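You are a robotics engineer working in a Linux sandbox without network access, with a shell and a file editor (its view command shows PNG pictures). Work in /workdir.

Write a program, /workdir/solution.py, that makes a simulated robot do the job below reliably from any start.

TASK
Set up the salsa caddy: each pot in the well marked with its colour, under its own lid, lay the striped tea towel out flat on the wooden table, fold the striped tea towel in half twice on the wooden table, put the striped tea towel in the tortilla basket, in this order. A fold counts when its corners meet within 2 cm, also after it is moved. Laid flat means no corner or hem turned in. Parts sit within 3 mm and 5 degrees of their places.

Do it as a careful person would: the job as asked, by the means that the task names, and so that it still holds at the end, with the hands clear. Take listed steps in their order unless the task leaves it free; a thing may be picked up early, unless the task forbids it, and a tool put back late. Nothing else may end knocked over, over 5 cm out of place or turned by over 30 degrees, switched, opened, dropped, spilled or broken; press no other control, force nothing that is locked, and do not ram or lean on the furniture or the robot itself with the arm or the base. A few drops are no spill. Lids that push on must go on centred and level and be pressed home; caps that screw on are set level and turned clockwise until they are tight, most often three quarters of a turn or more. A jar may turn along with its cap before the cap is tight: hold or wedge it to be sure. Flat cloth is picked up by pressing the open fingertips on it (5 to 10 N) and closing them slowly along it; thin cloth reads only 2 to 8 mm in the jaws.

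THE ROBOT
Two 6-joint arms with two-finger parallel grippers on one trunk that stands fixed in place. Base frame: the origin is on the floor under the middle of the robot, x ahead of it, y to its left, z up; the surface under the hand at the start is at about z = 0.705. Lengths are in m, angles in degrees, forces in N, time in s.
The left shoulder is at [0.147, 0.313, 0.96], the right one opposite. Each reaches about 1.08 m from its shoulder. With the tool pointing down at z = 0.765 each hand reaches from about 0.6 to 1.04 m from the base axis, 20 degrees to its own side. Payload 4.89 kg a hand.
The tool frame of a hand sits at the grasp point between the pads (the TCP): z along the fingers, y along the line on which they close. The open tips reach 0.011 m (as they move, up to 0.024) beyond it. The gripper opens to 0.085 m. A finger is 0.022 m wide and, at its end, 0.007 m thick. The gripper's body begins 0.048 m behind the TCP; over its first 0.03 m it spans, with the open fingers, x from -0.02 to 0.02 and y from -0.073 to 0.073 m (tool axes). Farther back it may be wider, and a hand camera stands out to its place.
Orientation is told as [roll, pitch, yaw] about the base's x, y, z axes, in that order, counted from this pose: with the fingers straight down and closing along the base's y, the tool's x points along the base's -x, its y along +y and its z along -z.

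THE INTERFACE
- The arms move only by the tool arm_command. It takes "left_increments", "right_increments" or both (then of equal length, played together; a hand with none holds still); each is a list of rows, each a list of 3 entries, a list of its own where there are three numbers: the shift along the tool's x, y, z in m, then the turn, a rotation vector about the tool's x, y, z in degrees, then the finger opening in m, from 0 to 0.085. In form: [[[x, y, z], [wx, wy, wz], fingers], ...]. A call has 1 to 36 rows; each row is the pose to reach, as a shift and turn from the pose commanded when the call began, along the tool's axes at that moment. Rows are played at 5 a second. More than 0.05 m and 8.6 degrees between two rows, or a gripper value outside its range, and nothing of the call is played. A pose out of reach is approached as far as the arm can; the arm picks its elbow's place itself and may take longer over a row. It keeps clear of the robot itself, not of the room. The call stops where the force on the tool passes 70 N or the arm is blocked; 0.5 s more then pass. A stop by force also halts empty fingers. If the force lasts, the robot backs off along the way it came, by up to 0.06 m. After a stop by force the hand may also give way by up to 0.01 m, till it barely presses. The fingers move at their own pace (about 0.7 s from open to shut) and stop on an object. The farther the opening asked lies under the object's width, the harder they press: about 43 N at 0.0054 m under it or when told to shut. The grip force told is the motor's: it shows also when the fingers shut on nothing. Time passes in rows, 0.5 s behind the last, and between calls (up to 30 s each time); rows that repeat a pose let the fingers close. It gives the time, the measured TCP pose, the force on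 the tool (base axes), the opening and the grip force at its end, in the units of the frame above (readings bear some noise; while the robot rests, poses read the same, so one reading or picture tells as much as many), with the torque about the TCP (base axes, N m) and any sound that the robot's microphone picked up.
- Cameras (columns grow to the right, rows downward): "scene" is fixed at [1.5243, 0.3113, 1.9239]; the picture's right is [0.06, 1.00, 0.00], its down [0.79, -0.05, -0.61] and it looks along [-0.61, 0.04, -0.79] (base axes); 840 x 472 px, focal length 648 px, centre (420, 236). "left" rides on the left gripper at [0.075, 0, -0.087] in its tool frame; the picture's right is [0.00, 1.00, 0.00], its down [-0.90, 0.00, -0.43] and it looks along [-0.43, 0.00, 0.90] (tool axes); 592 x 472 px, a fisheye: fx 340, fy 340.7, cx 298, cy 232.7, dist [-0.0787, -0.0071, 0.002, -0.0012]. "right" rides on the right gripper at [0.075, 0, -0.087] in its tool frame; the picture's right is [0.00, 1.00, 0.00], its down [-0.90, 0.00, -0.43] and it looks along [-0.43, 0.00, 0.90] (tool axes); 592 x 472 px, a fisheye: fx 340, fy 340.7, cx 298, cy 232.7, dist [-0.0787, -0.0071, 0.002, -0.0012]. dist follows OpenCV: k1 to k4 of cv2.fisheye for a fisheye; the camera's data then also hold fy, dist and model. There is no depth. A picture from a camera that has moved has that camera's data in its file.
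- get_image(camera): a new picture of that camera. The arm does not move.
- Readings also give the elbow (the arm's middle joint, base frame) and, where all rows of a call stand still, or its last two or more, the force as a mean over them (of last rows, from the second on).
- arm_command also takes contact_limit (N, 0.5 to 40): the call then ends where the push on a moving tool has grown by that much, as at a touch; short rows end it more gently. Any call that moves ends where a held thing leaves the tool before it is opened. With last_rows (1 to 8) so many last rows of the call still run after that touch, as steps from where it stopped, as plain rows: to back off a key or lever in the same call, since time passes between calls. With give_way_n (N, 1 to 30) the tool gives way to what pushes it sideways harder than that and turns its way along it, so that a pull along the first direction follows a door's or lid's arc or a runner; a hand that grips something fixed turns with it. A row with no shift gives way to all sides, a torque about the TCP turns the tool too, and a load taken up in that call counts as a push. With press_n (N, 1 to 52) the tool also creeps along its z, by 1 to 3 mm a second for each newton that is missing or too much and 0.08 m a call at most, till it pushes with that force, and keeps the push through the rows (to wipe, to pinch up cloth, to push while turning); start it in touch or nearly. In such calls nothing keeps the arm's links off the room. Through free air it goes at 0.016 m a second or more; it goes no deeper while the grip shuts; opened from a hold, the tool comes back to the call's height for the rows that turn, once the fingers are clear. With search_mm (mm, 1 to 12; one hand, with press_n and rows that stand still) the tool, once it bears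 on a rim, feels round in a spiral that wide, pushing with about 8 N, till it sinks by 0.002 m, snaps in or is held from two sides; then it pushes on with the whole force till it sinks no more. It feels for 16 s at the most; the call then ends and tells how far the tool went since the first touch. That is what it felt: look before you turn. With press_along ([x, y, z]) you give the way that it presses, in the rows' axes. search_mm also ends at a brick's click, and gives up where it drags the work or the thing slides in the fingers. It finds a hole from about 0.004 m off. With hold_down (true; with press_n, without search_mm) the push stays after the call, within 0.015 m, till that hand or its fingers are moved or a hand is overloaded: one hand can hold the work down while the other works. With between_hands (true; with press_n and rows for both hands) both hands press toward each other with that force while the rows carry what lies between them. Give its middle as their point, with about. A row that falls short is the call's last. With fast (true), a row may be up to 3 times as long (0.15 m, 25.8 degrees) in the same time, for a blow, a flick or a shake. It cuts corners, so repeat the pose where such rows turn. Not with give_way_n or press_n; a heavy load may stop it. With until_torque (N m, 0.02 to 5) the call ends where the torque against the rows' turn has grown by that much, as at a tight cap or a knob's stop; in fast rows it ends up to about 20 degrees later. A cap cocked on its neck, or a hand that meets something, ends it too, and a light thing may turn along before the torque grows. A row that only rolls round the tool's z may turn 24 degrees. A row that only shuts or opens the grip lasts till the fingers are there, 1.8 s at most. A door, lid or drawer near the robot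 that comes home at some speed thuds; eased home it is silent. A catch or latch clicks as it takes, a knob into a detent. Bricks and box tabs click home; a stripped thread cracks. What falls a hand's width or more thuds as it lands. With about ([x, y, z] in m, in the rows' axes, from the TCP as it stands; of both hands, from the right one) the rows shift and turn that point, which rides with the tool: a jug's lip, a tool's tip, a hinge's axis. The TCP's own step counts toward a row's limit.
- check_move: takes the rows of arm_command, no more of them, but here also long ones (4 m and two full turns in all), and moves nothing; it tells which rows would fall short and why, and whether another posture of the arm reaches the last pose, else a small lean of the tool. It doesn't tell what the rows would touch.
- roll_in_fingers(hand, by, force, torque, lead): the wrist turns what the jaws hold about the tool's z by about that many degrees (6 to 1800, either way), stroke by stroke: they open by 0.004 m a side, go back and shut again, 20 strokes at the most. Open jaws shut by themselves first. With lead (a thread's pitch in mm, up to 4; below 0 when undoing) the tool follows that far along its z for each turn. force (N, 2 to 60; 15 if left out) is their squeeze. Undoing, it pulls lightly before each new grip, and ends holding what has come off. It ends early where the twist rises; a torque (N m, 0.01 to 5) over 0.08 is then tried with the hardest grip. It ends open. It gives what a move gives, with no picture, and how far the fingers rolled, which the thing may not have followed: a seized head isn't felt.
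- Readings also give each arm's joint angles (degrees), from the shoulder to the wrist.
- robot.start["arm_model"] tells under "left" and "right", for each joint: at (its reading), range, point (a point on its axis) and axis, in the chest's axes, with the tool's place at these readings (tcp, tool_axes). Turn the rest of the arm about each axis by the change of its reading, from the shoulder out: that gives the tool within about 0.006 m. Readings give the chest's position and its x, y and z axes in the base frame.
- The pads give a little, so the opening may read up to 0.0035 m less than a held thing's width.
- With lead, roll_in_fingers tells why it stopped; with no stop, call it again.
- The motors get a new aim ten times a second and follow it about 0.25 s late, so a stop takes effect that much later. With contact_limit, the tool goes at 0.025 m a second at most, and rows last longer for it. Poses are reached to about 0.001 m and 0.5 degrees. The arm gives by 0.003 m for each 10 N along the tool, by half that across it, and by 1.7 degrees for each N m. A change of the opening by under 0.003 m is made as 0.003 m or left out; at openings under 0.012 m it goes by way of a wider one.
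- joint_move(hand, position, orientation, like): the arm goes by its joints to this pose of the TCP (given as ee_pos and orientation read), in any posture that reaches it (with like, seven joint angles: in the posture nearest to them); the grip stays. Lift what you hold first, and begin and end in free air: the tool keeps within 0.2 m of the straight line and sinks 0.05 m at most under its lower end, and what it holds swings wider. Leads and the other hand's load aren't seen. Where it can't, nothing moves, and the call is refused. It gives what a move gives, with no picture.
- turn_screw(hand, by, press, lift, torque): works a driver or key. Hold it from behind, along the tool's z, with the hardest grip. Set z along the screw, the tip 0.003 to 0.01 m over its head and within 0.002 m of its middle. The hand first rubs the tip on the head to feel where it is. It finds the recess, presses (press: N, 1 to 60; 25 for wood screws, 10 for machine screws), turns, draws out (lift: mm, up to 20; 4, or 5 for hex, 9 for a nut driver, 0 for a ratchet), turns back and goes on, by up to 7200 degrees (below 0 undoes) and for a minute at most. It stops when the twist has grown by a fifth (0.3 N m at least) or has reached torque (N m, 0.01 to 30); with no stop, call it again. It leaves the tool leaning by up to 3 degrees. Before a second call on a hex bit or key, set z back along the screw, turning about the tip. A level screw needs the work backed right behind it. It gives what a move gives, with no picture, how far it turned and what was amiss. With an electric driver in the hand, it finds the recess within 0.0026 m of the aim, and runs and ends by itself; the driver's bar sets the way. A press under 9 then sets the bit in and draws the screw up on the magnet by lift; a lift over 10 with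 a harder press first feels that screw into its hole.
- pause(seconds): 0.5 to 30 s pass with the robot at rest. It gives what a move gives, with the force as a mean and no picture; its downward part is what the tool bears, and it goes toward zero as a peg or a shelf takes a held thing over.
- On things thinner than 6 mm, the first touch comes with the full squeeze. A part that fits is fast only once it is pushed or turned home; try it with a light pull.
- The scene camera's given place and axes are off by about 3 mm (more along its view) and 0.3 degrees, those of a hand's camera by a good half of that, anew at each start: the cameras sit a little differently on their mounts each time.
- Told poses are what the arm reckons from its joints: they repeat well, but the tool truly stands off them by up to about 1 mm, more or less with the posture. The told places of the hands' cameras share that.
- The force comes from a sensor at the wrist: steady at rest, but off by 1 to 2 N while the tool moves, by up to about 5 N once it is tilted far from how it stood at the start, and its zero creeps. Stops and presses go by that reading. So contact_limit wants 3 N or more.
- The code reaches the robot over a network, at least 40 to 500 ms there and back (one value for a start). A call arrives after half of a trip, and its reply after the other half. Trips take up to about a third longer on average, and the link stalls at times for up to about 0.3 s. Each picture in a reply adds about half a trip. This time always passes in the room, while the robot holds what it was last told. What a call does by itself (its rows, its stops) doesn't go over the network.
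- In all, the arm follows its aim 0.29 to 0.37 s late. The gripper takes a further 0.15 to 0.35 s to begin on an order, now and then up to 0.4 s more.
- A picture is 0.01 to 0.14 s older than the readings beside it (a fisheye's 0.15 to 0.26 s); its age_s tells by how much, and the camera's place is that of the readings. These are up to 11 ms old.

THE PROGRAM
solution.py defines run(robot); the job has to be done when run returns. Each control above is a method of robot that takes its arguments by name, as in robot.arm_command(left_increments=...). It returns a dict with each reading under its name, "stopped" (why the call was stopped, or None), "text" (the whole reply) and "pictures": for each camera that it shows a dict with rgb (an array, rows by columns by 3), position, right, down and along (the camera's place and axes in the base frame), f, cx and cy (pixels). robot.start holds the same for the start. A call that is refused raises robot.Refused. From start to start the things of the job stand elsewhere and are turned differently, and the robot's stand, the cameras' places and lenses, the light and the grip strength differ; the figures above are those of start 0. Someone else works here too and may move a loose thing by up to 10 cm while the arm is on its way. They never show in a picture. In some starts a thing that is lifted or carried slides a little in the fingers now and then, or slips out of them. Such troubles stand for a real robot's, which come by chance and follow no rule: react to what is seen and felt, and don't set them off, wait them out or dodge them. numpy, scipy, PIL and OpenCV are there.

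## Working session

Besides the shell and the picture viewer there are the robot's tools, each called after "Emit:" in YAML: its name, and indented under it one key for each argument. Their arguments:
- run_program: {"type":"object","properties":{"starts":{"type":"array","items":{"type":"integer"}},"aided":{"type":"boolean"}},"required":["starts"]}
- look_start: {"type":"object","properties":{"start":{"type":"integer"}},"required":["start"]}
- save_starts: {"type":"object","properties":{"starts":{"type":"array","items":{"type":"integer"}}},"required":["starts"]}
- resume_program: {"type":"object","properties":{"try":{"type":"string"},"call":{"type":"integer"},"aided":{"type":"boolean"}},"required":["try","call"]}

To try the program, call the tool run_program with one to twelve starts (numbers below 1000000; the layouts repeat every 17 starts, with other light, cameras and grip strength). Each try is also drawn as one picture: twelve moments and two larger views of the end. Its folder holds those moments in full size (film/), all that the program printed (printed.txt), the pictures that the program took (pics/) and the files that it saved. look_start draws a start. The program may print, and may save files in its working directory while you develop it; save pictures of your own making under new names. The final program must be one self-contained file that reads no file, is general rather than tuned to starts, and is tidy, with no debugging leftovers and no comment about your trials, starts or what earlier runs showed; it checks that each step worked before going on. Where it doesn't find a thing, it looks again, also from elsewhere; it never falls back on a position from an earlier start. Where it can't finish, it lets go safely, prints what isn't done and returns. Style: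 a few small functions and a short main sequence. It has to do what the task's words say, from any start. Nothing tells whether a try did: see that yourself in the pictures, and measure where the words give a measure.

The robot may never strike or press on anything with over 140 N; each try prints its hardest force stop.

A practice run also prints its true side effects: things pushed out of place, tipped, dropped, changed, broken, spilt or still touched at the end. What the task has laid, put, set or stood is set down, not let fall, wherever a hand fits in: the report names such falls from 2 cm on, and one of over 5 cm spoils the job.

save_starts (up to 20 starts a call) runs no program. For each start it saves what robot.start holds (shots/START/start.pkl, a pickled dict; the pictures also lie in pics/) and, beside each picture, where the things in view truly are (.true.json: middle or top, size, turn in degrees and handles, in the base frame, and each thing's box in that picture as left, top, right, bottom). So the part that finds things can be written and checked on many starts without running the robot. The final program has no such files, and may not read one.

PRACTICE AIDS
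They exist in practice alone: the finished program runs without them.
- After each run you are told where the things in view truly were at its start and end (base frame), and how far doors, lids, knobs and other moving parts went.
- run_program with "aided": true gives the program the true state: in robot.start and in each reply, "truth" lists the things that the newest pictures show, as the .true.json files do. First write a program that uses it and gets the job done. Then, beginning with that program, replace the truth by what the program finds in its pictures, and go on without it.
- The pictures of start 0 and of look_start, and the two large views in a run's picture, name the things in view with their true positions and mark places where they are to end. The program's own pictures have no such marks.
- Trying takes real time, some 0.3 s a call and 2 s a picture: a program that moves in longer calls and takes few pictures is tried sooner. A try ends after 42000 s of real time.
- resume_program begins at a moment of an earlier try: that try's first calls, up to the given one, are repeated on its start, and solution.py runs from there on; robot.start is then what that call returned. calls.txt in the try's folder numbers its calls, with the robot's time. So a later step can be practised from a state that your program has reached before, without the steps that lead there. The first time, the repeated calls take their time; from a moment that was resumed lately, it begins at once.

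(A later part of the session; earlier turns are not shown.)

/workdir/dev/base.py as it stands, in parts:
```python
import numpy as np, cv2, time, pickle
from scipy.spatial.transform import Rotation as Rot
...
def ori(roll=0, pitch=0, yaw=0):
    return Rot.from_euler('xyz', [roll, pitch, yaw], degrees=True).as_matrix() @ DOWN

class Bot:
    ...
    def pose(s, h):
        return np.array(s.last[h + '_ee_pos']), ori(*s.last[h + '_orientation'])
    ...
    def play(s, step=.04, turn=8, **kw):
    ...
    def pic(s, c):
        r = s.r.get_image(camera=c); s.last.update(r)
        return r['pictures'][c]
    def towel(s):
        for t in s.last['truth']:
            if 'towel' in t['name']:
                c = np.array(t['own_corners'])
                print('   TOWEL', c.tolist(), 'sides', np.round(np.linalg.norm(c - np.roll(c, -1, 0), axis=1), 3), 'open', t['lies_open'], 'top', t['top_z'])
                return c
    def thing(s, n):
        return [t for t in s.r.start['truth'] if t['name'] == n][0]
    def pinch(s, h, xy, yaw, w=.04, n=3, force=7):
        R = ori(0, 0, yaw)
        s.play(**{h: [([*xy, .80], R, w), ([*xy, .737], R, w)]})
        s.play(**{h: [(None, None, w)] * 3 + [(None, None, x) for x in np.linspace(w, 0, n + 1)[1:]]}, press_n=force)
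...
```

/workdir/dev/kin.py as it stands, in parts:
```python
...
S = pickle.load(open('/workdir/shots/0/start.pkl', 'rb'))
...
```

Emit:
run_program:
  starts: [0,7,11]
  aided: true

```text
start 0: the program ran to its end; ended at 41 s after 15 calls; force stops 0; side effects: taco towel is still touched; picture: runs/003_start0/film.png
truly, at the start (base frame, m): salsa pot middle [0.709, 0.655, 0.738], turned 2.0 degrees; salsa lid middle [0.626, 0.592, 0.728], turned -94.0 degrees; salsa pot middle [0.727, 0.568, 0.738], turned 96.0 degrees; salsa lid middle [0.638, 0.796, 0.728], turned -56.0 degrees; salsa pot middle [0.729, 0.808, 0.735], turned -21.0 degrees; salsa lid middle [0.632, 0.678, 0.728], turned -94.0 degrees; striped tea towel middle [0.561, 0.314, 0.73], its own corners [[0.536, 0.28, 0.706], [0.52, 0.426, 0.706], [0.589, 0.386, 0.706], [0.626, 0.153, 0.706]], 23% lying open; wooden table top [0.736, 0.014, 0.705], turned 0.0 degrees; tortilla basket top [0.87, 0.339, 0.709], turned -99.0 degrees; teal gym shorts middle [0.52, -0.133, 0.74], its own corners (two of the hem, then the upper outer ends) [[0.569, -0.144, 0.706], [0.564, -0.027, 0.706], [0.453, -0.014, 0.71], [0.43, -0.162, 0.707]], the middle of its top edge [0.499, -0.056, 0.706], 18% lying open; coffee mill crank middle [0.74, -0.187, 0.903], turned to 0.0 degrees (shut 0.0, open 360.0); coffee mill middle [0.74, -0.12, 0.788], turned -90.0 degrees; coffee mill drawer middle [0.718, -0.12, 0.737], slid to 0.0 (shut 0.0, open 0.075); salsa caddy middle [0.517, 0.67, 0.717], turned -90.0 degrees; coffee pad middle [0.85, -0.025, 0.723], turned 0.0 degrees; coffee pad middle [0.85, -0.025, 0.711], turned 0.0 degrees
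truly, at the end (base frame, m): salsa pot middle [0.709, 0.655, 0.738], turned 2.0 degrees; salsa lid middle [0.626, 0.592, 0.728], turned -94.0 degrees; salsa pot middle [0.727, 0.568, 0.738], turned 96.0 degrees; salsa lid middle [0.638, 0.796, 0.728], turned -56.0 degrees; salsa pot middle [0.729, 0.808, 0.735], turned -21.0 degrees; salsa lid middle [0.632, 0.678, 0.728], turned -94.0 degrees; striped tea towel middle [0.575, 0.27, 0.715], its own corners [[0.403, 0.168, 0.706], [0.663, 0.507, 0.724], [0.428, 0.359, 0.706], [0.656, 0.062, 0.722]], 54% lying open; wooden table top [0.736, 0.014, 0.705], turned 0.0 degrees; tortilla basket top [0.87, 0.339, 0.709], turned -99.0 degrees; salsa pot board middle [0.68, 0.675, 0.709], turned -94.0 degrees; coffee mill middle [0.74, -0.12, 0.788], turned -90.0 degrees; coffee pad middle [0.85, -0.025, 0.723], turned 0.0 degrees; coffee pad middle [0.85, -0.025, 0.711], turned 0.0 degrees; salsa caddy middle [0.517, 0.67, 0.717], turned -90.0 degrees; teal gym shorts middle [0.52, -0.133, 0.74], its own corners (two of the hem, then the upper outer ends) [[0.569, -0.144, 0.706], [0.564, -0.027, 0.706], [0.453, -0.014, 0.71], [0.43, -0.162, 0.707]], the middle of its top edge [0.499, -0.056, 0.706], 18% lying open; tortilla basket middle [0.87, 0.339, 0.725], turned -99.0 degrees
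truly, parts that move: coffee mill crank turns from 0 (shut) to 360 (open) degrees: 0 at the start, 0 to 0 on the way, 0 at the end; coffee mill drawer slides from 0 (shut) to 75 (open) mm: 0 at the start, 0 to 0 on the way, 0 at the end
2 real=29.9 right aim=[0.6198 0.1699 0.737 ] at=[0.6204, 0.1704, 0.7321] o=[-0.1, -0.5, 70.1] F=[0.5, 0.2, 7.7] open=0.0022 g=42.9 stop=None
t=11.8 real=34.9 left aim=[0.486 0.694 0.98 ] at=[0.4857, 0.6939, 0.9798] o=[-70.0, 0.1, 0.0] F=[0.9, -0.1, -1.2] open=0.0853 g=0.0 stop=None
t=11.8 real=34.9 right aim=[0.536 0.274 1.27 ] at=[0.5379, 0.2775, 1.2657] o=[18.8, -41.3, 62.9] F=[1.0, -2.3, -1.9] open=0.0022 g=43.2 stop=None
   TOWEL [[0.542, 0.318, 0.989], [0.54, 0.388, 0.779], [0.508, 0.298, 0.888], [0.547, 0.293, 1.232]] sides [0.221 0.145 0.346 0.244] open 0.14 top 1.268
t=16.6 real=30.1 left aim=[0.536 0.494 0.9  ] at=[0.536, 0.4943, 0.9] o=[0.0, 0.1, -0.1] F=[-0.4, 0.7, 0.3] open=0.0853 g=0.0 stop=None
t=16.6 real=30.1 right aim=[0.536 0.154 1.   ] at=[0.5363, 0.1553, 0.9964] o=[18.8, -41.2, 62.9] F=[1.1, -2.3, -1.0] open=0.0022 g=43.3 stop=None
   TOWEL [[0.552, 0.213, 0.719], [0.553, 0.422, 0.706], [0.523, 0.193, 0.706], [0.546, 0.171, 0.963]] sides [0.209 0.231 0.259 0.248] open 0.21 top 0.999
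t=20.3 real=24.5 left aim=[0.5519 0.404  0.737 ] at=[0.5519, 0.4039, 0.7367] o=[-0.1, 0.1, -69.9] F=[0.6, 0.4, 0.5] open=0.04 g=0.1 stop=None
t=28.5 real=61.6 left aim=[0.5519 0.404  0.737 ] at=[0.5518, 0.4036, 0.7308] o=[0.1, 0.0, -69.9] F=[0.9, 0.6, 3.2] open=0.0011 g=9.5 stop=None
t=32.0 real=31.8 left aim=[0.536 0.484 1.02 ] at=[0.5368, 0.4841, 1.0179] o=[-18.7, -41.6, -63.1] F=[0.1, -0.3, -1.6] open=0.0011 g=8.3 stop=None
t=32.0 real=31.8 right aim=[0.536 0.039 1.02 ] at=[0.5363, 0.041, 1.0175] o=[18.8, -41.2, 62.9] F=[1.1, -1.9, -1.5] open=0.0022 g=42.2 stop=None
   TOWEL [[0.519, 0.147, 0.748], [0.542, 0.478, 0.984], [0.504, 0.348, 0.755], [0.543, 0.06, 0.983]] sides [0.407 0.266 0.369 0.252] open 0.27 top 1.019
t=34.7 real=20.2 left aim=[0.536 0.514 1.02 ] at=[0.5364, 0.5143, 1.0176] o=[-18.7, -41.6, -63.1] F=[0.0, -1.1, -1.3] open=0.0011 g=8.5 stop=None
   TOWEL [[0.543, 0.165, 0.754], [0.542, 0.509, 0.985], [0.519, 0.36, 0.761], [0.543, 0.06, 0.983]] sides [0.414 0.27  0.374 0.252] open 0.25 top 1.019
t=40.6 real=41.9 left aim=[0.656 0.514 0.76 ] at=[0.656, 0.5138, 0.7575] o=[-19.3, -41.6, -62.7] F=[-0.4, -0.5, -0.7] open=0.0011 g=9.1 stop=None
t=40.6 real=41.9 right aim=[0.656 0.039 0.76 ] at=[0.6553, 0.0388, 0.7567] o=[19.2, -41.1, 62.5] F=[0.2, -2.3, -1.3] open=0.0022 g=42.4 stop=None
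   TOWEL [[0.403, 0.168, 0.706], [0.663, 0.507, 0.724], [0.428, 0.359, 0.706], [0.656, 0.062, 0.722]] sides [0.428 0.278 0.375 0.275] open 0.54 top 0.758
06:35:42

start 7: the program ran to its end; ended at 32 s after 15 calls; force stops 0; side effects: taco towel is still touched; picture: runs/003_start7/film.png
truly, at the start (base frame, m): salsa pot middle [0.735, 0.63, 0.738], turned -90.0 degrees; salsa lid middle [0.677, 0.514, 0.728], turned 101.0 degrees; salsa pot middle [0.757, 0.524, 0.738], turned -99.0 degrees; salsa lid middle [0.65, 0.721, 0.728], turned -100.0 degrees; salsa pot middle [0.734, 0.727, 0.738], turned 57.0 degrees; salsa lid middle [0.619, 0.637, 0.728], turned -12.0 degrees; striped tea towel middle [0.596, 0.256, 0.73], its own corners [[0.599, 0.232, 0.706], [0.556, 0.372, 0.706], [0.637, 0.335, 0.706], [0.606, 0.098, 0.706]], 21% lying open; wooden table top [0.736, -0.036, 0.705], turned 0.0 degrees; tortilla basket top [0.828, 0.291, 0.709], turned -82.0 degrees; salsa caddy middle [0.517, 0.62, 0.717], turned -90.0 degrees; teal gym shorts middle [0.52, -0.183, 0.74], its own corners (two of the hem, then the upper outer ends) [[0.569, -0.194, 0.706], [0.564, -0.077, 0.706], [0.453, -0.064, 0.71], [0.43, -0.212, 0.707]], the middle of its top edge [0.499, -0.106, 0.706], 18% lying open; coffee mill crank middle [0.74, -0.237, 0.903], turned to 0.0 degrees (shut 0.0, open 360.0); coffee mill middle [0.74, -0.17, 0.788], turned -90.0 degrees; coffee mill drawer middle [0.718, -0.17, 0.737], slid to 0.0 (shut 0.0, open 0.075); coffee pad middle [0.85, -0.075, 0.723], turned 0.0 degrees; coffee pad middle [0.85, -0.075, 0.711], turned 0.0 degrees
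truly, at the end (base frame, m): salsa pot middle [0.735, 0.63, 0.738], turned -90.0 degrees; salsa lid middle [0.677, 0.514, 0.728], turned 101.0 degrees; salsa pot middle [0.757, 0.524, 0.738], turned -99.0 degrees; salsa lid middle [0.65, 0.721, 0.728], turned -100.0 degrees; salsa pot middle [0.734, 0.727, 0.738], turned 57.0 degrees; salsa lid middle [0.619, 0.637, 0.728], turned -12.0 degrees; striped tea towel middle [0.54, 0.098, 0.717], its own corners [[0.418, -0.048, 0.706], [0.54, 0.319, 0.706], [0.53, 0.168, 0.706], [0.648, -0.011, 0.731]], 42% lying open; wooden table top [0.736, -0.036, 0.705], turned 0.0 degrees; tortilla basket top [0.828, 0.291, 0.709], turned -82.0 degrees; coffee mill drawer middle [0.718, -0.17, 0.737], slid to 0.0 (shut 0.0, open 0.075); salsa pot board middle [0.687, 0.63, 0.709], turned -90.0 degrees; coffee mill middle [0.74, -0.17, 0.788], turned -90.0 degrees; coffee pad middle [0.85, -0.075, 0.723], turned 0.0 degrees; coffee pad middle [0.85, -0.075, 0.711], turned 0.0 degrees; salsa caddy middle [0.517, 0.62, 0.717], turned -90.0 degrees; teal gym shorts middle [0.52, -0.183, 0.74], its own corners (two of the hem, then the upper outer ends) [[0.569, -0.194, 0.706], [0.564, -0.077, 0.706], [0.453, -0.064, 0.71], [0.43, -0.212, 0.707]], the middle of its top edge [0.499, -0.106, 0.706], 18% lying open
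truly, parts that move: coffee mill crank turns from 0 (shut) to 360 (open) degrees: 0 at the start, 0 to 0 on the way, 0 at the end; coffee mill drawer slides from 0 (shut) to 75 (open) mm: 0 at the start, 0 to 0 on the way, 0 at the end
e
t=6.1 real=22.2 right aim=[0.6053 0.116  0.737 ] at=[0.606, 0.116, 0.7308] o=[0.1, -0.2, 70.0] F=[1.2, 1.3, 5.6] open=0.0016 g=32.4 stop=None
t=10.4 real=34.8 left aim=[0.486 0.644 0.98 ] at=[0.4861, 0.644, 0.9802] o=[-69.9, 0.0, -0.1] F=[1.1, -1.0, 2.2] open=0.0851 g=0.1 stop=None
t=10.4 real=34.8 right aim=[0.536 0.224 1.27 ] at=[0.5349, 0.2264, 1.2661] o=[18.5, -41.3, 62.8] F=[0.3, 0.9, -1.6] open=0.0016 g=32.3 stop=None
   TOWEL [[0.549, 0.251, 0.996], [0.58, 0.298, 0.753], [0.494, 0.256, 0.844], [0.529, 0.227, 1.24]] sides [0.249 0.132 0.399 0.246] open 0.13 top 1.261
t=14.8 real=29.0 left aim=[0.536 0.444 0.9  ] at=[0.5357, 0.4437, 0.8999] o=[0.0, -0.2, -0.2] F=[0.2, 0.5, 0.0] open=0.0851 g=0.1 stop=None
t=14.8 real=29.0 right aim=[0.536 0.104 1.   ] at=[0.5343, 0.1052, 0.9966] o=[18.7, -41.5, 62.8] F=[0.5, 0.9, -1.3] open=0.0016 g=33.0 stop=None
   TOWEL [[0.544, 0.141, 0.725], [0.586, 0.359, 0.706], [0.517, 0.197, 0.706], [0.528, 0.106, 0.97]] sides [0.223 0.176 0.279 0.248] open 0.23 top 0.992
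t=17.9 real=20.1 left aim=[0.5825 0.3413 0.737 ] at=[0.5826, 0.3409, 0.7371] o=[0.0, 0.2, -69.9] F=[0.4, 0.3, 0.6] open=0.0405 g=0.0 stop=None
t=21.4 real=25.3 left aim=[0.5825 0.3413 0.737 ] at=[0.5831, 0.3411, 0.7305] o=[0.1, 0.0, -69.9] F=[-2.4, 1.1, 13.0] open=0.0 g=27.1 stop=None
t=24.8 real=28.4 left aim=[0.536 0.434 1.02 ] at=[0.5363, 0.434, 1.0176] o=[-18.8, -41.5, -63.0] F=[0.8, -0.4, 1.8] open=0.0 g=26.4 stop=None
t=24.8 real=28.4 right aim=[ 0.536 -0.011  1.02 ] at=[0.5343, -0.0095, 1.0175] o=[18.7, -41.5, 62.8] F=[0.1, 1.2, -1.4] open=0.0016 g=32.7 stop=None
   TOWEL [[0.56, 0.086, 0.761], [0.537, 0.32, 0.706], [0.53, 0.168, 0.706], [0.528, -0.009, 0.991]] sides [0.241 0.152 0.335 0.251] open 0.32 top 1.012
t=26.7 real=11.6 left aim=[0.536 0.464 1.02 ] at=[0.5359, 0.4642, 1.0168] o=[-18.8, -41.5, -63.1] F=[0.7, -0.4, 1.5] open=0.0 g=26.6 stop=None
   TOWEL [[0.559, 0.086, 0.761], [0.537, 0.32, 0.706], [0.53, 0.168, 0.706], [0.528, -0.009, 0.991]] sides [0.241 0.152 0.335 0.251] open 0.32 top 1.012
t=31.9 real=51.2 left aim=[0.656 0.464 0.76 ] at=[0.6557, 0.4633, 0.7567] o=[-19.0, -41.5, -63.1] F=[0.8, -0.4, 2.4] open=0.0 g=26.9 stop=None
t=31.9 real=51.2 right aim=[ 0.656 -0.011  0.76 ] at=[0.6551, -0.0112, 0.7575] o=[18.8, -41.3, 62.9] F=[0.0, 0.9, -1.5] open=0.0016 g=32.8 stop=None
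   TOWEL [[0.418, -0.048, 0.706], [0.54, 0.319, 0.706], [0.53, 0.168, 0.706], [0.649, -0.011, 0.731]] sides [0.387 0.151 0.216 0.235] open 0.42 top 0.752
06:34:45

start 11: the program ran to its end; ended at 36 s after 15 calls; force stops 0; side effects: taco towel is still touched; picture: runs/003_start11/film.png
truly, at the start (base frame, m): salsa pot middle [0.735, 0.58, 0.738], turned -90.0 degrees; salsa lid middle [0.624, 0.459, 0.728], turned -40.0 degrees; salsa pot middle [0.766, 0.445, 0.735], turned 34.0 degrees; salsa lid middle [0.621, 0.712, 0.726], turned -20.0 degrees; salsa pot middle [0.726, 0.699, 0.738], turned -149.0 degrees; salsa lid middle [0.639, 0.58, 0.728], turned -90.0 degrees; striped tea towel middle [0.569, 0.256, 0.729], its own corners [[0.554, 0.218, 0.706], [0.563, 0.37, 0.706], [0.601, 0.304, 0.706], [0.604, 0.1, 0.706]], 22% lying open; wooden table top [0.736, -0.087, 0.705], turned 0.0 degrees; tortilla basket top [0.876, 0.24, 0.709], turned -90.0 degrees; coffee mill crank middle [0.74, -0.287, 0.903], turned to 0.0 degrees (shut 0.0, open 360.0); salsa caddy middle [0.517, 0.57, 0.717], turned -90.0 degrees; teal gym shorts middle [0.52, -0.233, 0.74], its own corners (two of the hem, then the upper outer ends) [[0.569, -0.244, 0.706], [0.564, -0.127, 0.706], [0.453, -0.114, 0.71], [0.43, -0.262, 0.707]], the middle of its top edge [0.499, -0.156, 0.706], 18% lying open; coffee mill middle [0.74, -0.22, 0.788], turned -90.0 degrees; coffee mill drawer middle [0.718, -0.22, 0.737], slid to 0.0 (shut 0.0, open 0.075); coffee pad middle [0.85, -0.125, 0.723], turned 0.0 degrees
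truly, at the end (base frame, m): salsa pot middle [0.735, 0.58, 0.738], turned -90.0 degrees; salsa lid middle [0.624, 0.459, 0.728], turned -40.0 degrees; salsa pot middle [0.766, 0.445, 0.735], turned 34.0 degrees; salsa lid middle [0.621, 0.712, 0.726], turned -20.0 degrees; salsa pot middle [0.726, 0.699, 0.738], turned -149.0 degrees; salsa lid middle [0.639, 0.58, 0.728], turned -90.0 degrees; striped tea towel middle [0.544, 0.317, 0.722], its own corners [[0.578, 0.298, 0.706], [0.65, 0.402, 0.726], [0.494, 0.314, 0.723], [0.593, 0.139, 0.706]], 27% lying open; wooden table top [0.736, -0.087, 0.705], turned 0.0 degrees; tortilla basket top [0.876, 0.24, 0.709], turned -90.0 degrees; salsa pot board middle [0.687, 0.58, 0.709], turned -90.0 degrees; coffee mill middle [0.74, -0.22, 0.788], turned -90.0 degrees; coffee pad middle [0.85, -0.125, 0.723], turned 0.0 degrees; coffee pad middle [0.85, -0.125, 0.711], turned 0.0 degrees; salsa caddy middle [0.517, 0.57, 0.717], turned -90.0 degrees; teal gym shorts middle [0.52, -0.233, 0.74], its own corners (two of the hem, then the upper outer ends) [[0.569, -0.244, 0.706], [0.564, -0.127, 0.706], [0.453, -0.114, 0.71], [0.43, -0.262, 0.707]], the middle of its top edge [0.499, -0.156, 0.706], 18% lying open; coffee mill crank middle [0.74, -0.287, 0.903], turned to 0.0 degrees (shut 0.0, open 360.0)
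truly, parts that move: coffee mill crank turns from 0 (shut) to 360 (open) degrees: 0 at the start, 0 to 0 on the way, 0 at the end; coffee mill drawer slides from 0 (shut) to 75 (open) mm: 0 at the start, 0 to 0 on the way, 0 at the end
top=None
t=6.1 real=19.8 right aim=[0.6012 0.1178 0.737 ] at=[0.6016, 0.1179, 0.7301] o=[0.0, -0.1, 70.0] F=[-1.1, -1.5, 7.0] open=0.0 g=18.3 stop=None
t=10.4 real=13.7 left aim=[0.486 0.593 0.98 ] at=[0.486, 0.5932, 0.9802] o=[-69.9, 0.1, 0.1] F=[0.7, 1.6, -4.1] open=0.0853 g=0.1 stop=None
t=10.4 real=13.7 right aim=[0.536 0.173 1.27 ] at=[0.5358, 0.1737, 1.2671] o=[18.4, -41.4, 62.9] F=[0.0, 0.6, -2.0] open=0.0 g=18.7 stop=None
   TOWEL [[0.554, 0.218, 0.706], [0.563, 0.37, 0.706], [0.602, 0.304, 0.706], [0.6, 0.093, 0.706]] sides [0.152 0.077 0.211 0.133] open 0.23 top 0.778
t=14.6 real=8.7 left aim=[0.536 0.393 0.9  ] at=[0.5361, 0.3931, 0.9001] o=[0.1, -0.1, -0.2] F=[-0.7, 1.6, -0.4] open=0.0853 g=0.0 stop=None
t=14.6 real=8.7 right aim=[0.536 0.053 1.   ] at=[0.5357, 0.0534, 0.997] o=[18.7, -41.5, 62.9] F=[0.3, 0.5, -1.1] open=0.0 g=19.1 stop=None
   TOWEL [[0.554, 0.218, 0.706], [0.563, 0.37, 0.706], [0.602, 0.304, 0.706], [0.6, 0.093, 0.706]] sides [0.152 0.077 0.211 0.133] open 0.23 top 0.778
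t=17.7 real=9.5 left aim=[0.5615 0.3521 0.737 ] at=[0.5619, 0.3518, 0.737] o=[-0.2, 0.0, -69.9] F=[-0.7, 0.5, -0.5] open=0.04 g=0.0 stop=None
t=25.6 real=60.5 left aim=[0.5615 0.3521 0.737 ] at=[0.5622, 0.3517, 0.7321] o=[0.2, -0.1, -70.1] F=[0.0, 0.2, 9.1] open=0.0047 g=3.9 stop=None
t=29.0 real=24.4 left aim=[0.536 0.383 1.02 ] at=[0.5365, 0.3826, 1.017] o=[-19.2, -41.5, -62.6] F=[0.9, -0.2, -3.4] open=0.0021 g=22.7 stop=None
t=29.0 real=24.4 right aim=[ 0.536 -0.062  1.02 ] at=[0.5354, -0.0616, 1.017] o=[18.7, -41.5, 62.9] F=[0.0, 0.9, -1.6] open=0.0 g=18.4 stop=None
   TOWEL [[0.578, 0.289, 0.706], [0.531, 0.372, 0.987], [0.498, 0.283, 0.734], [0.588, 0.12, 0.706]] sides [0.297 0.27  0.188 0.169] open 0.18 top 1.014
t=31.0 real=11.6 left aim=[0.536 0.413 1.02 ] at=[0.536, 0.4131, 1.0163] o=[-19.1, -41.5, -62.7] F=[0.5, -0.3, -2.5] open=0.0021 g=22.7 stop=None
   TOWEL [[0.579, 0.298, 0.706], [0.53, 0.402, 0.986], [0.492, 0.321, 0.733], [0.585, 0.134, 0.706]] sides [0.303 0.268 0.211 0.164] open 0.19 top 1.013
t=36.0 real=36.9 left aim=[0.656 0.413 0.76 ] at=[0.6556, 0.4135, 0.7563] o=[-19.1, -41.5, -62.7] F=[0.2, 1.0, -2.9] open=0.0021 g=23.1 stop=None
t=36.0 real=36.9 right aim=[ 0.656 -0.062  0.76 ] at=[0.6557, -0.0624, 0.7576] o=[18.8, -41.5, 62.9] F=[0.0, 0.6, -1.2] open=0.0 g=18.3 stop=None
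   TOWEL [[0.578, 0.298, 0.706], [0.65, 0.402, 0.726], [0.494, 0.314, 0.723], [0.593, 0.139, 0.706]] sides [0.128 0.179 0.202 0.16 ] open 0.27 top 0.763
06:34:07
```

```bash
cd /workdir; cat > m.py <<'E'
import sys,cv2,numpy as np,glob
# m.py out cols height files...
out,cols,h=sys.argv[1],int(sys.argv[2]),int(sys.argv[3])
ims=[]
for f in sys.argv[4:]:
    a=cv2.imread(f); a=cv2.resize(a,(int(a.shape[1]*h/a.shape[0]),h),interpolation=cv2.INTER_AREA)
    p=f.split('/'); cv2.putText(a,(p[1].split('_')[-1][5:]+':' if p[0]=='runs' else '')+p[-1][:-4],(4,14),0,.45,(0,255,255),1); ims.append(a)
rows=[np.hstack(ims[i:i+cols]) for i in range(0,len(ims),cols)]
w=max(r.shape[1] for r in rows)
cv2.imwrite(out,np.vstack([np.pad(r,((0,0),(0,w-r.shape[1]),(0,0))) for r in rows]))
E
ls runs/003_start0/pics/*.png; python3 m.py viz/a.png 3 420 $(ls runs/003_start0/pics/*.png | grep -v 000_); head -3 runs/003_start*/printed.txt | cut -c1-200
```

```text
runs/003_start0/pics/000_left.png
runs/003_start0/pics/000_right.png
runs/003_start0/pics/000_scene.png
runs/003_start0/pics/005_left.png
runs/003_start0/pics/008_left.png
runs/003_start0/pics/013_scene.png
runs/003_start0/pics/015_scene.png
runs/003_start0/pics/016_left.png
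runs/003_start0/pics/019_scene.png
==> runs/003_start0/printed.txt <==
06:30:33
   TOWEL [[0.536, 0.28, 0.706], [0.52, 0.426, 0.706], [0.589, 0.386, 0.706], [0.626, 0.153, 0.706]] sides [0.147 0.08  0.236 0.156] open 0.23 top 0.783
t=3.1 real=6.8 right aim=[0.6198 0.1699 0.737 ] at=[0.6199, 0.1701, 0.7366] o=[0.0, -0.1, 70.0] F=[0.2, -0.1, 0.3] open=0.04 g=0.1 stop=None

==> runs/003_start11/printed.txt <==
06:30:40
   TOWEL [[0.554, 0.218, 0.706], [0.563, 0.37, 0.706], [0.601, 0.304, 0.706], [0.604, 0.1, 0.706]] sides [0.152 0.076 0.204 0.128] open 0.22 top 0.778
t=2.9 real=7.4 right aim=[0.6012 0.1178 0.737 ] at=[0.6015, 0.1181, 0.7375] o=[-0.1, 0.1, 70.0] F=[0.0, -0.5, 0.2] open=0.04 g=0.1 stop=None

==> runs/003_start7/printed.txt <==
06:30:36
   TOWEL [[0.599, 0.232, 0.706], [0.556, 0.372, 0.706], [0.637, 0.335, 0.706], [0.606, 0.098, 0.706]] sides [0.146 0.089 0.239 0.134] open 0.21 top 0.791
t=2.9 real=7.3 right aim=[0.6053 0.116  0.737 ] at=[0.6055, 0.1157, 0.7372] o=[0.0, 0.2, 69.7] F=[-0.2, 0.1, -0.2] open=0.0405 g=0.1 stop=None
```

View /workdir/viz/a.png

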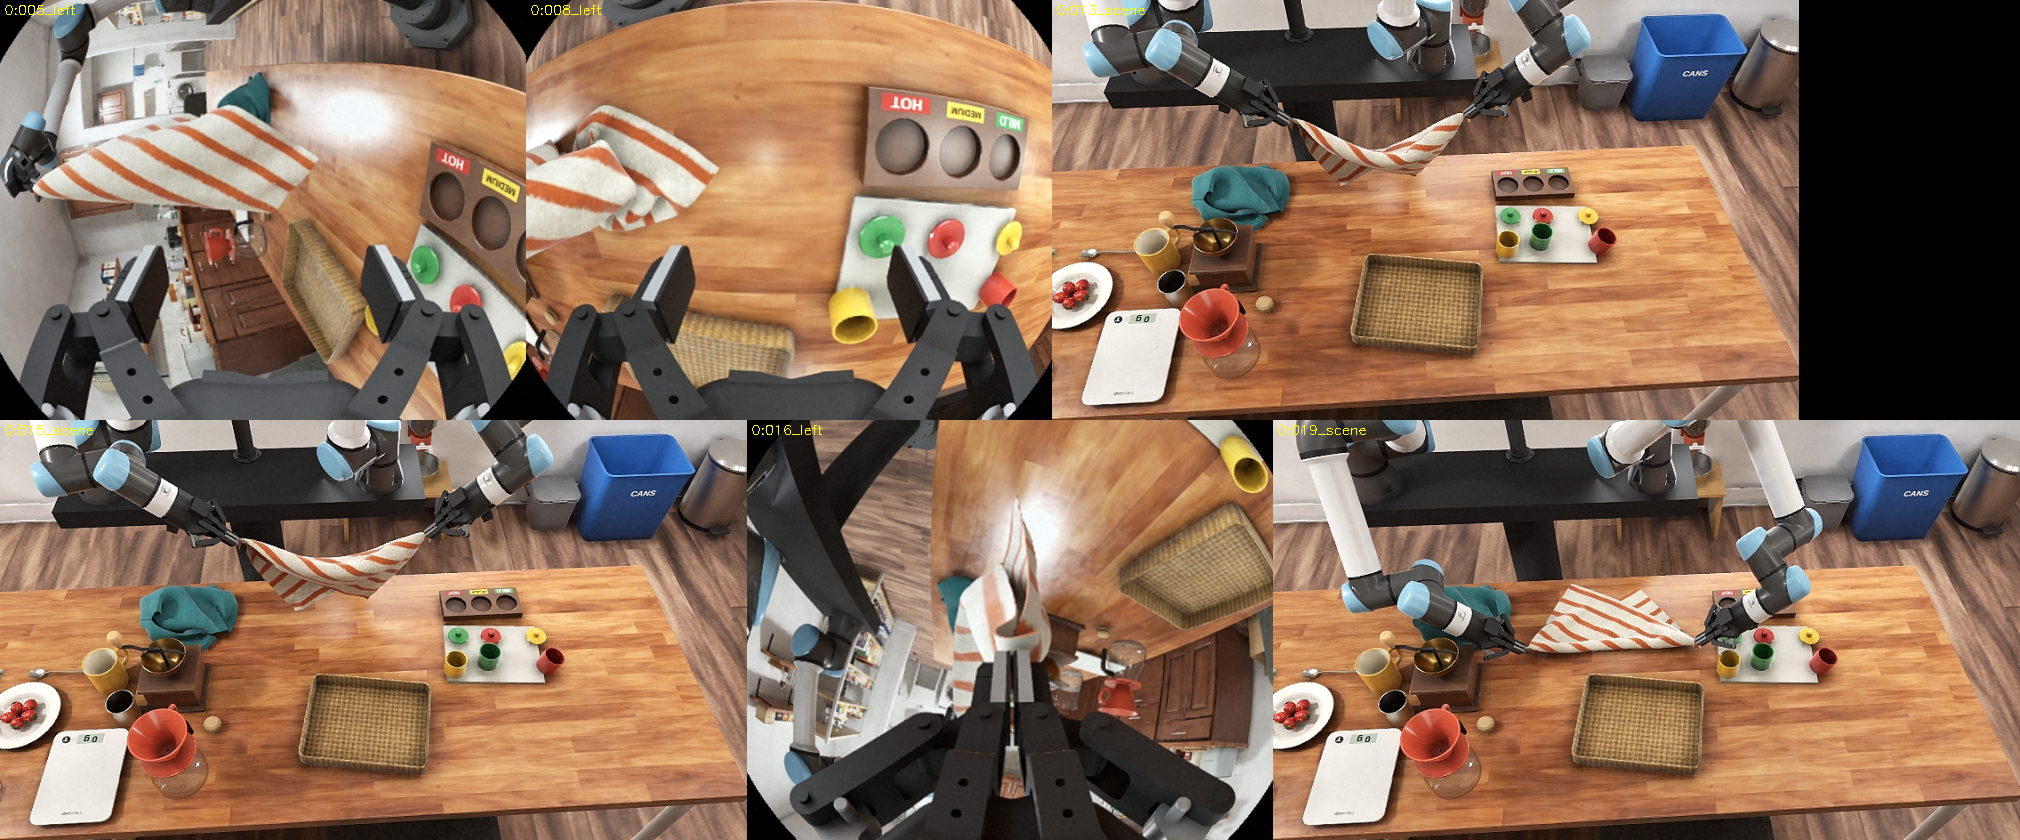

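```bash
cd /workdir
python3 - <<'E'
s=open('dev/base.py').read()
s=s.replace("import numpy as np, cv2, time, pickle","import numpy as np, cv2, time, pickle, builtins\ndef print(*a):\n    with open('log.txt','a') as f: builtins.print(*a,file=f)")
s=s[:s.index("    def pinch(")]+'''    def pinch(s, spots, w=.04, n=5, force=7, wait=2):
        s.play(**{h: [([*xy, .79], R, w), ([*xy, .735], R, w)] for h, (xy, R) in spots.items()})
        s.play(**{h: [(None, None, w)] * wait + [(None, None, x) for x in np.linspace(w, 0, n + 1)[1:]] for h in spots}, press_n=force)
    def up(s, hs, dz, g=None):
        return s.play(**{h: [(s.cmd[h][0] + [0, 0, dz], None, g)] for h in hs}, step=.025)
    def holds(s, h):
        return s.last[h + '_opening'] > .0006
def tilt(roll, yaw):
    return Rot.from_euler('x', roll, degrees=True).as_matrix() @ ori(0, 0, yaw)
def unit(v):
    return v / np.linalg.norm(v)
def ang(v):
    return np.degrees(np.arctan2(v[1], v[0]))
'''
open('dev/base.py','w').write(s)
E
cat > dev/flat.py <<'E'
def grab(b, h, k, toward):
    for i in range(3):
        c = b.towel(); d = unit(toward[:2] - c[k, :2])
        b.pinch({h: (c[k, :2] + (.028 + .004 * i) * d, ori(0, 0, np.clip(ang(d), -125, 125)))})
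        b.up([h], .04); c = b.towel()
        if c[k, 2] > .72: return
        b.up([h], .02, .04)
def flatten(b):
    tx, ty, _ = b.thing('wooden table')['top']; ex = tx - .35; my = ty + .26; mx = ex + .15
    c = b.towel()
    grab(b, 'right', 3, c.mean(0))
    b.play(right=[([mx - .03, my - .02, 1.26], tilt(35, 90), 0)] + [(None, None, 0)] * 3, left=[([mx, my + .30, .92], ori(0, 0, -60), .04)])
    b.play(right=[([mx, my + .03, 1.23], None, 0), ([mx, my - .14, 1.02], tilt(15, 90), 0)], step=.03)
    grab(b, 'left', 1, b.cmd['right'][0])
    b.play(left=[([mx - .05, my + .235, 1.03], ori(0, 0, -90), 0)] + [(None, None, 0)] * 2, right=[([mx - .05, my - .235, 1.03], ori(0, 0, 90), 0)], step=.03)
    b.towel()
    b.play(**{h: [([ex, my + s * .235, .97], None, 0), ([ex + .28, my + s * .235, .745], None, 0)] for h, s in (('left', 1), ('right', -1))}, step=.03)
    b.play(left=[(None, None, .04)] * 3 + [([ex + .2, my + .15, .93], ori(0, 0, -40), .04)])
    b.pic('left'); c = b.towel()
    grab(b, 'left', 2, c[2] + [.1, -.03, 0])
    b.play(**{h: [([mx - .05, my + s * .2, 1.06], ori(0, 0, -90 * s), 0)] + [(None, None, 0)] * 2 for h, s in (('left', 1), ('right', -1))}, step=.03)
    b.pic('scene'); b.towel()
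    b.play(**{h: [([ex - .02, my + s * .2, 1.0], None, 0), ([ex + .315, my + s * .2, .74], None, 0)] for h, s in (('left', 1), ('right', -1))}, step=.03)
    b.towel()
    b.play(**{h: [(None, None, .04)] * 3 + [([ex + .315, my + s * .2, .8], None, .04), ([ex + .14, my + s * .16, 1.0], ori(0, 0, 0), .085)] for h, s in (('left', 1), ('right', -1))})
    b.pic('left'); b.pic('right'); b.towel()
    return ex, my
E
cat > dev/e3.py <<'E'
def run(robot):
    b = Bot(robot); print(time.strftime('%X'))
    ex, my = flatten(b)
    # yaw of right hand, inset from the long edge, inset from the short edge, opening, rows, force
    tests = [(45, .021, .021, .04, 5, 7), (45, .021, .021, .04, 1, 7), (45, .016, .016, .03, 3, 7), (90, .015, .02, .04, 5, 7), (90, .022, .02, .03, 3, 7), (0, .016, .022, .03, 3, 7), (0, .016, .012, .04, 5, 7), (45, .016, .016, .02, 1, 9)]
    v = int(round(b.thing('tortilla basket')['top'][0] * 1000))
    for i in range(6):
        yaw, a, e, w, n, F = tests[(i + v) % len(tests)]
        c = b.towel(); near = sorted(np.argsort(c[:, 0])[:2], key=lambda k: c[k, 1])
        K = dict(zip(('right', 'left'), near)); S = {'right': 1, 'left': -1}
        print('TEST', yaw, a, e, w, n, F)
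        b.pinch({h: (c[k, :2] + [a, S[h] * e], ori(0, 0, yaw * S[h])) for h, k in K.items()}, w, n, F)
        b.up(K, .05); c1 = b.towel(); b.pic('right')
        print('RES', (yaw, a, e, w, n, F), {h: (np.round(c1[k] - b.pose(h)[0], 3).tolist(), b.last[h + '_opening'], b.last[h + '_grasp_force']) for h, k in K.items()})
        b.play(**{h: [(b.cmd[h][0] - [0, 0, .046], None, 0)] + [(None, None, w)] * 3 + [(b.cmd[h][0], None, w)] for h in K}, step=.025)
        c2 = b.towel(); print('MOVED', np.round(c2[near] - c[near], 3).tolist())
    print(time.strftime('%X'))
E
cat dev/base.py dev/flat.py dev/e3.py > solution.py; python3 -c "import solution"
```

```text
(no output)
```

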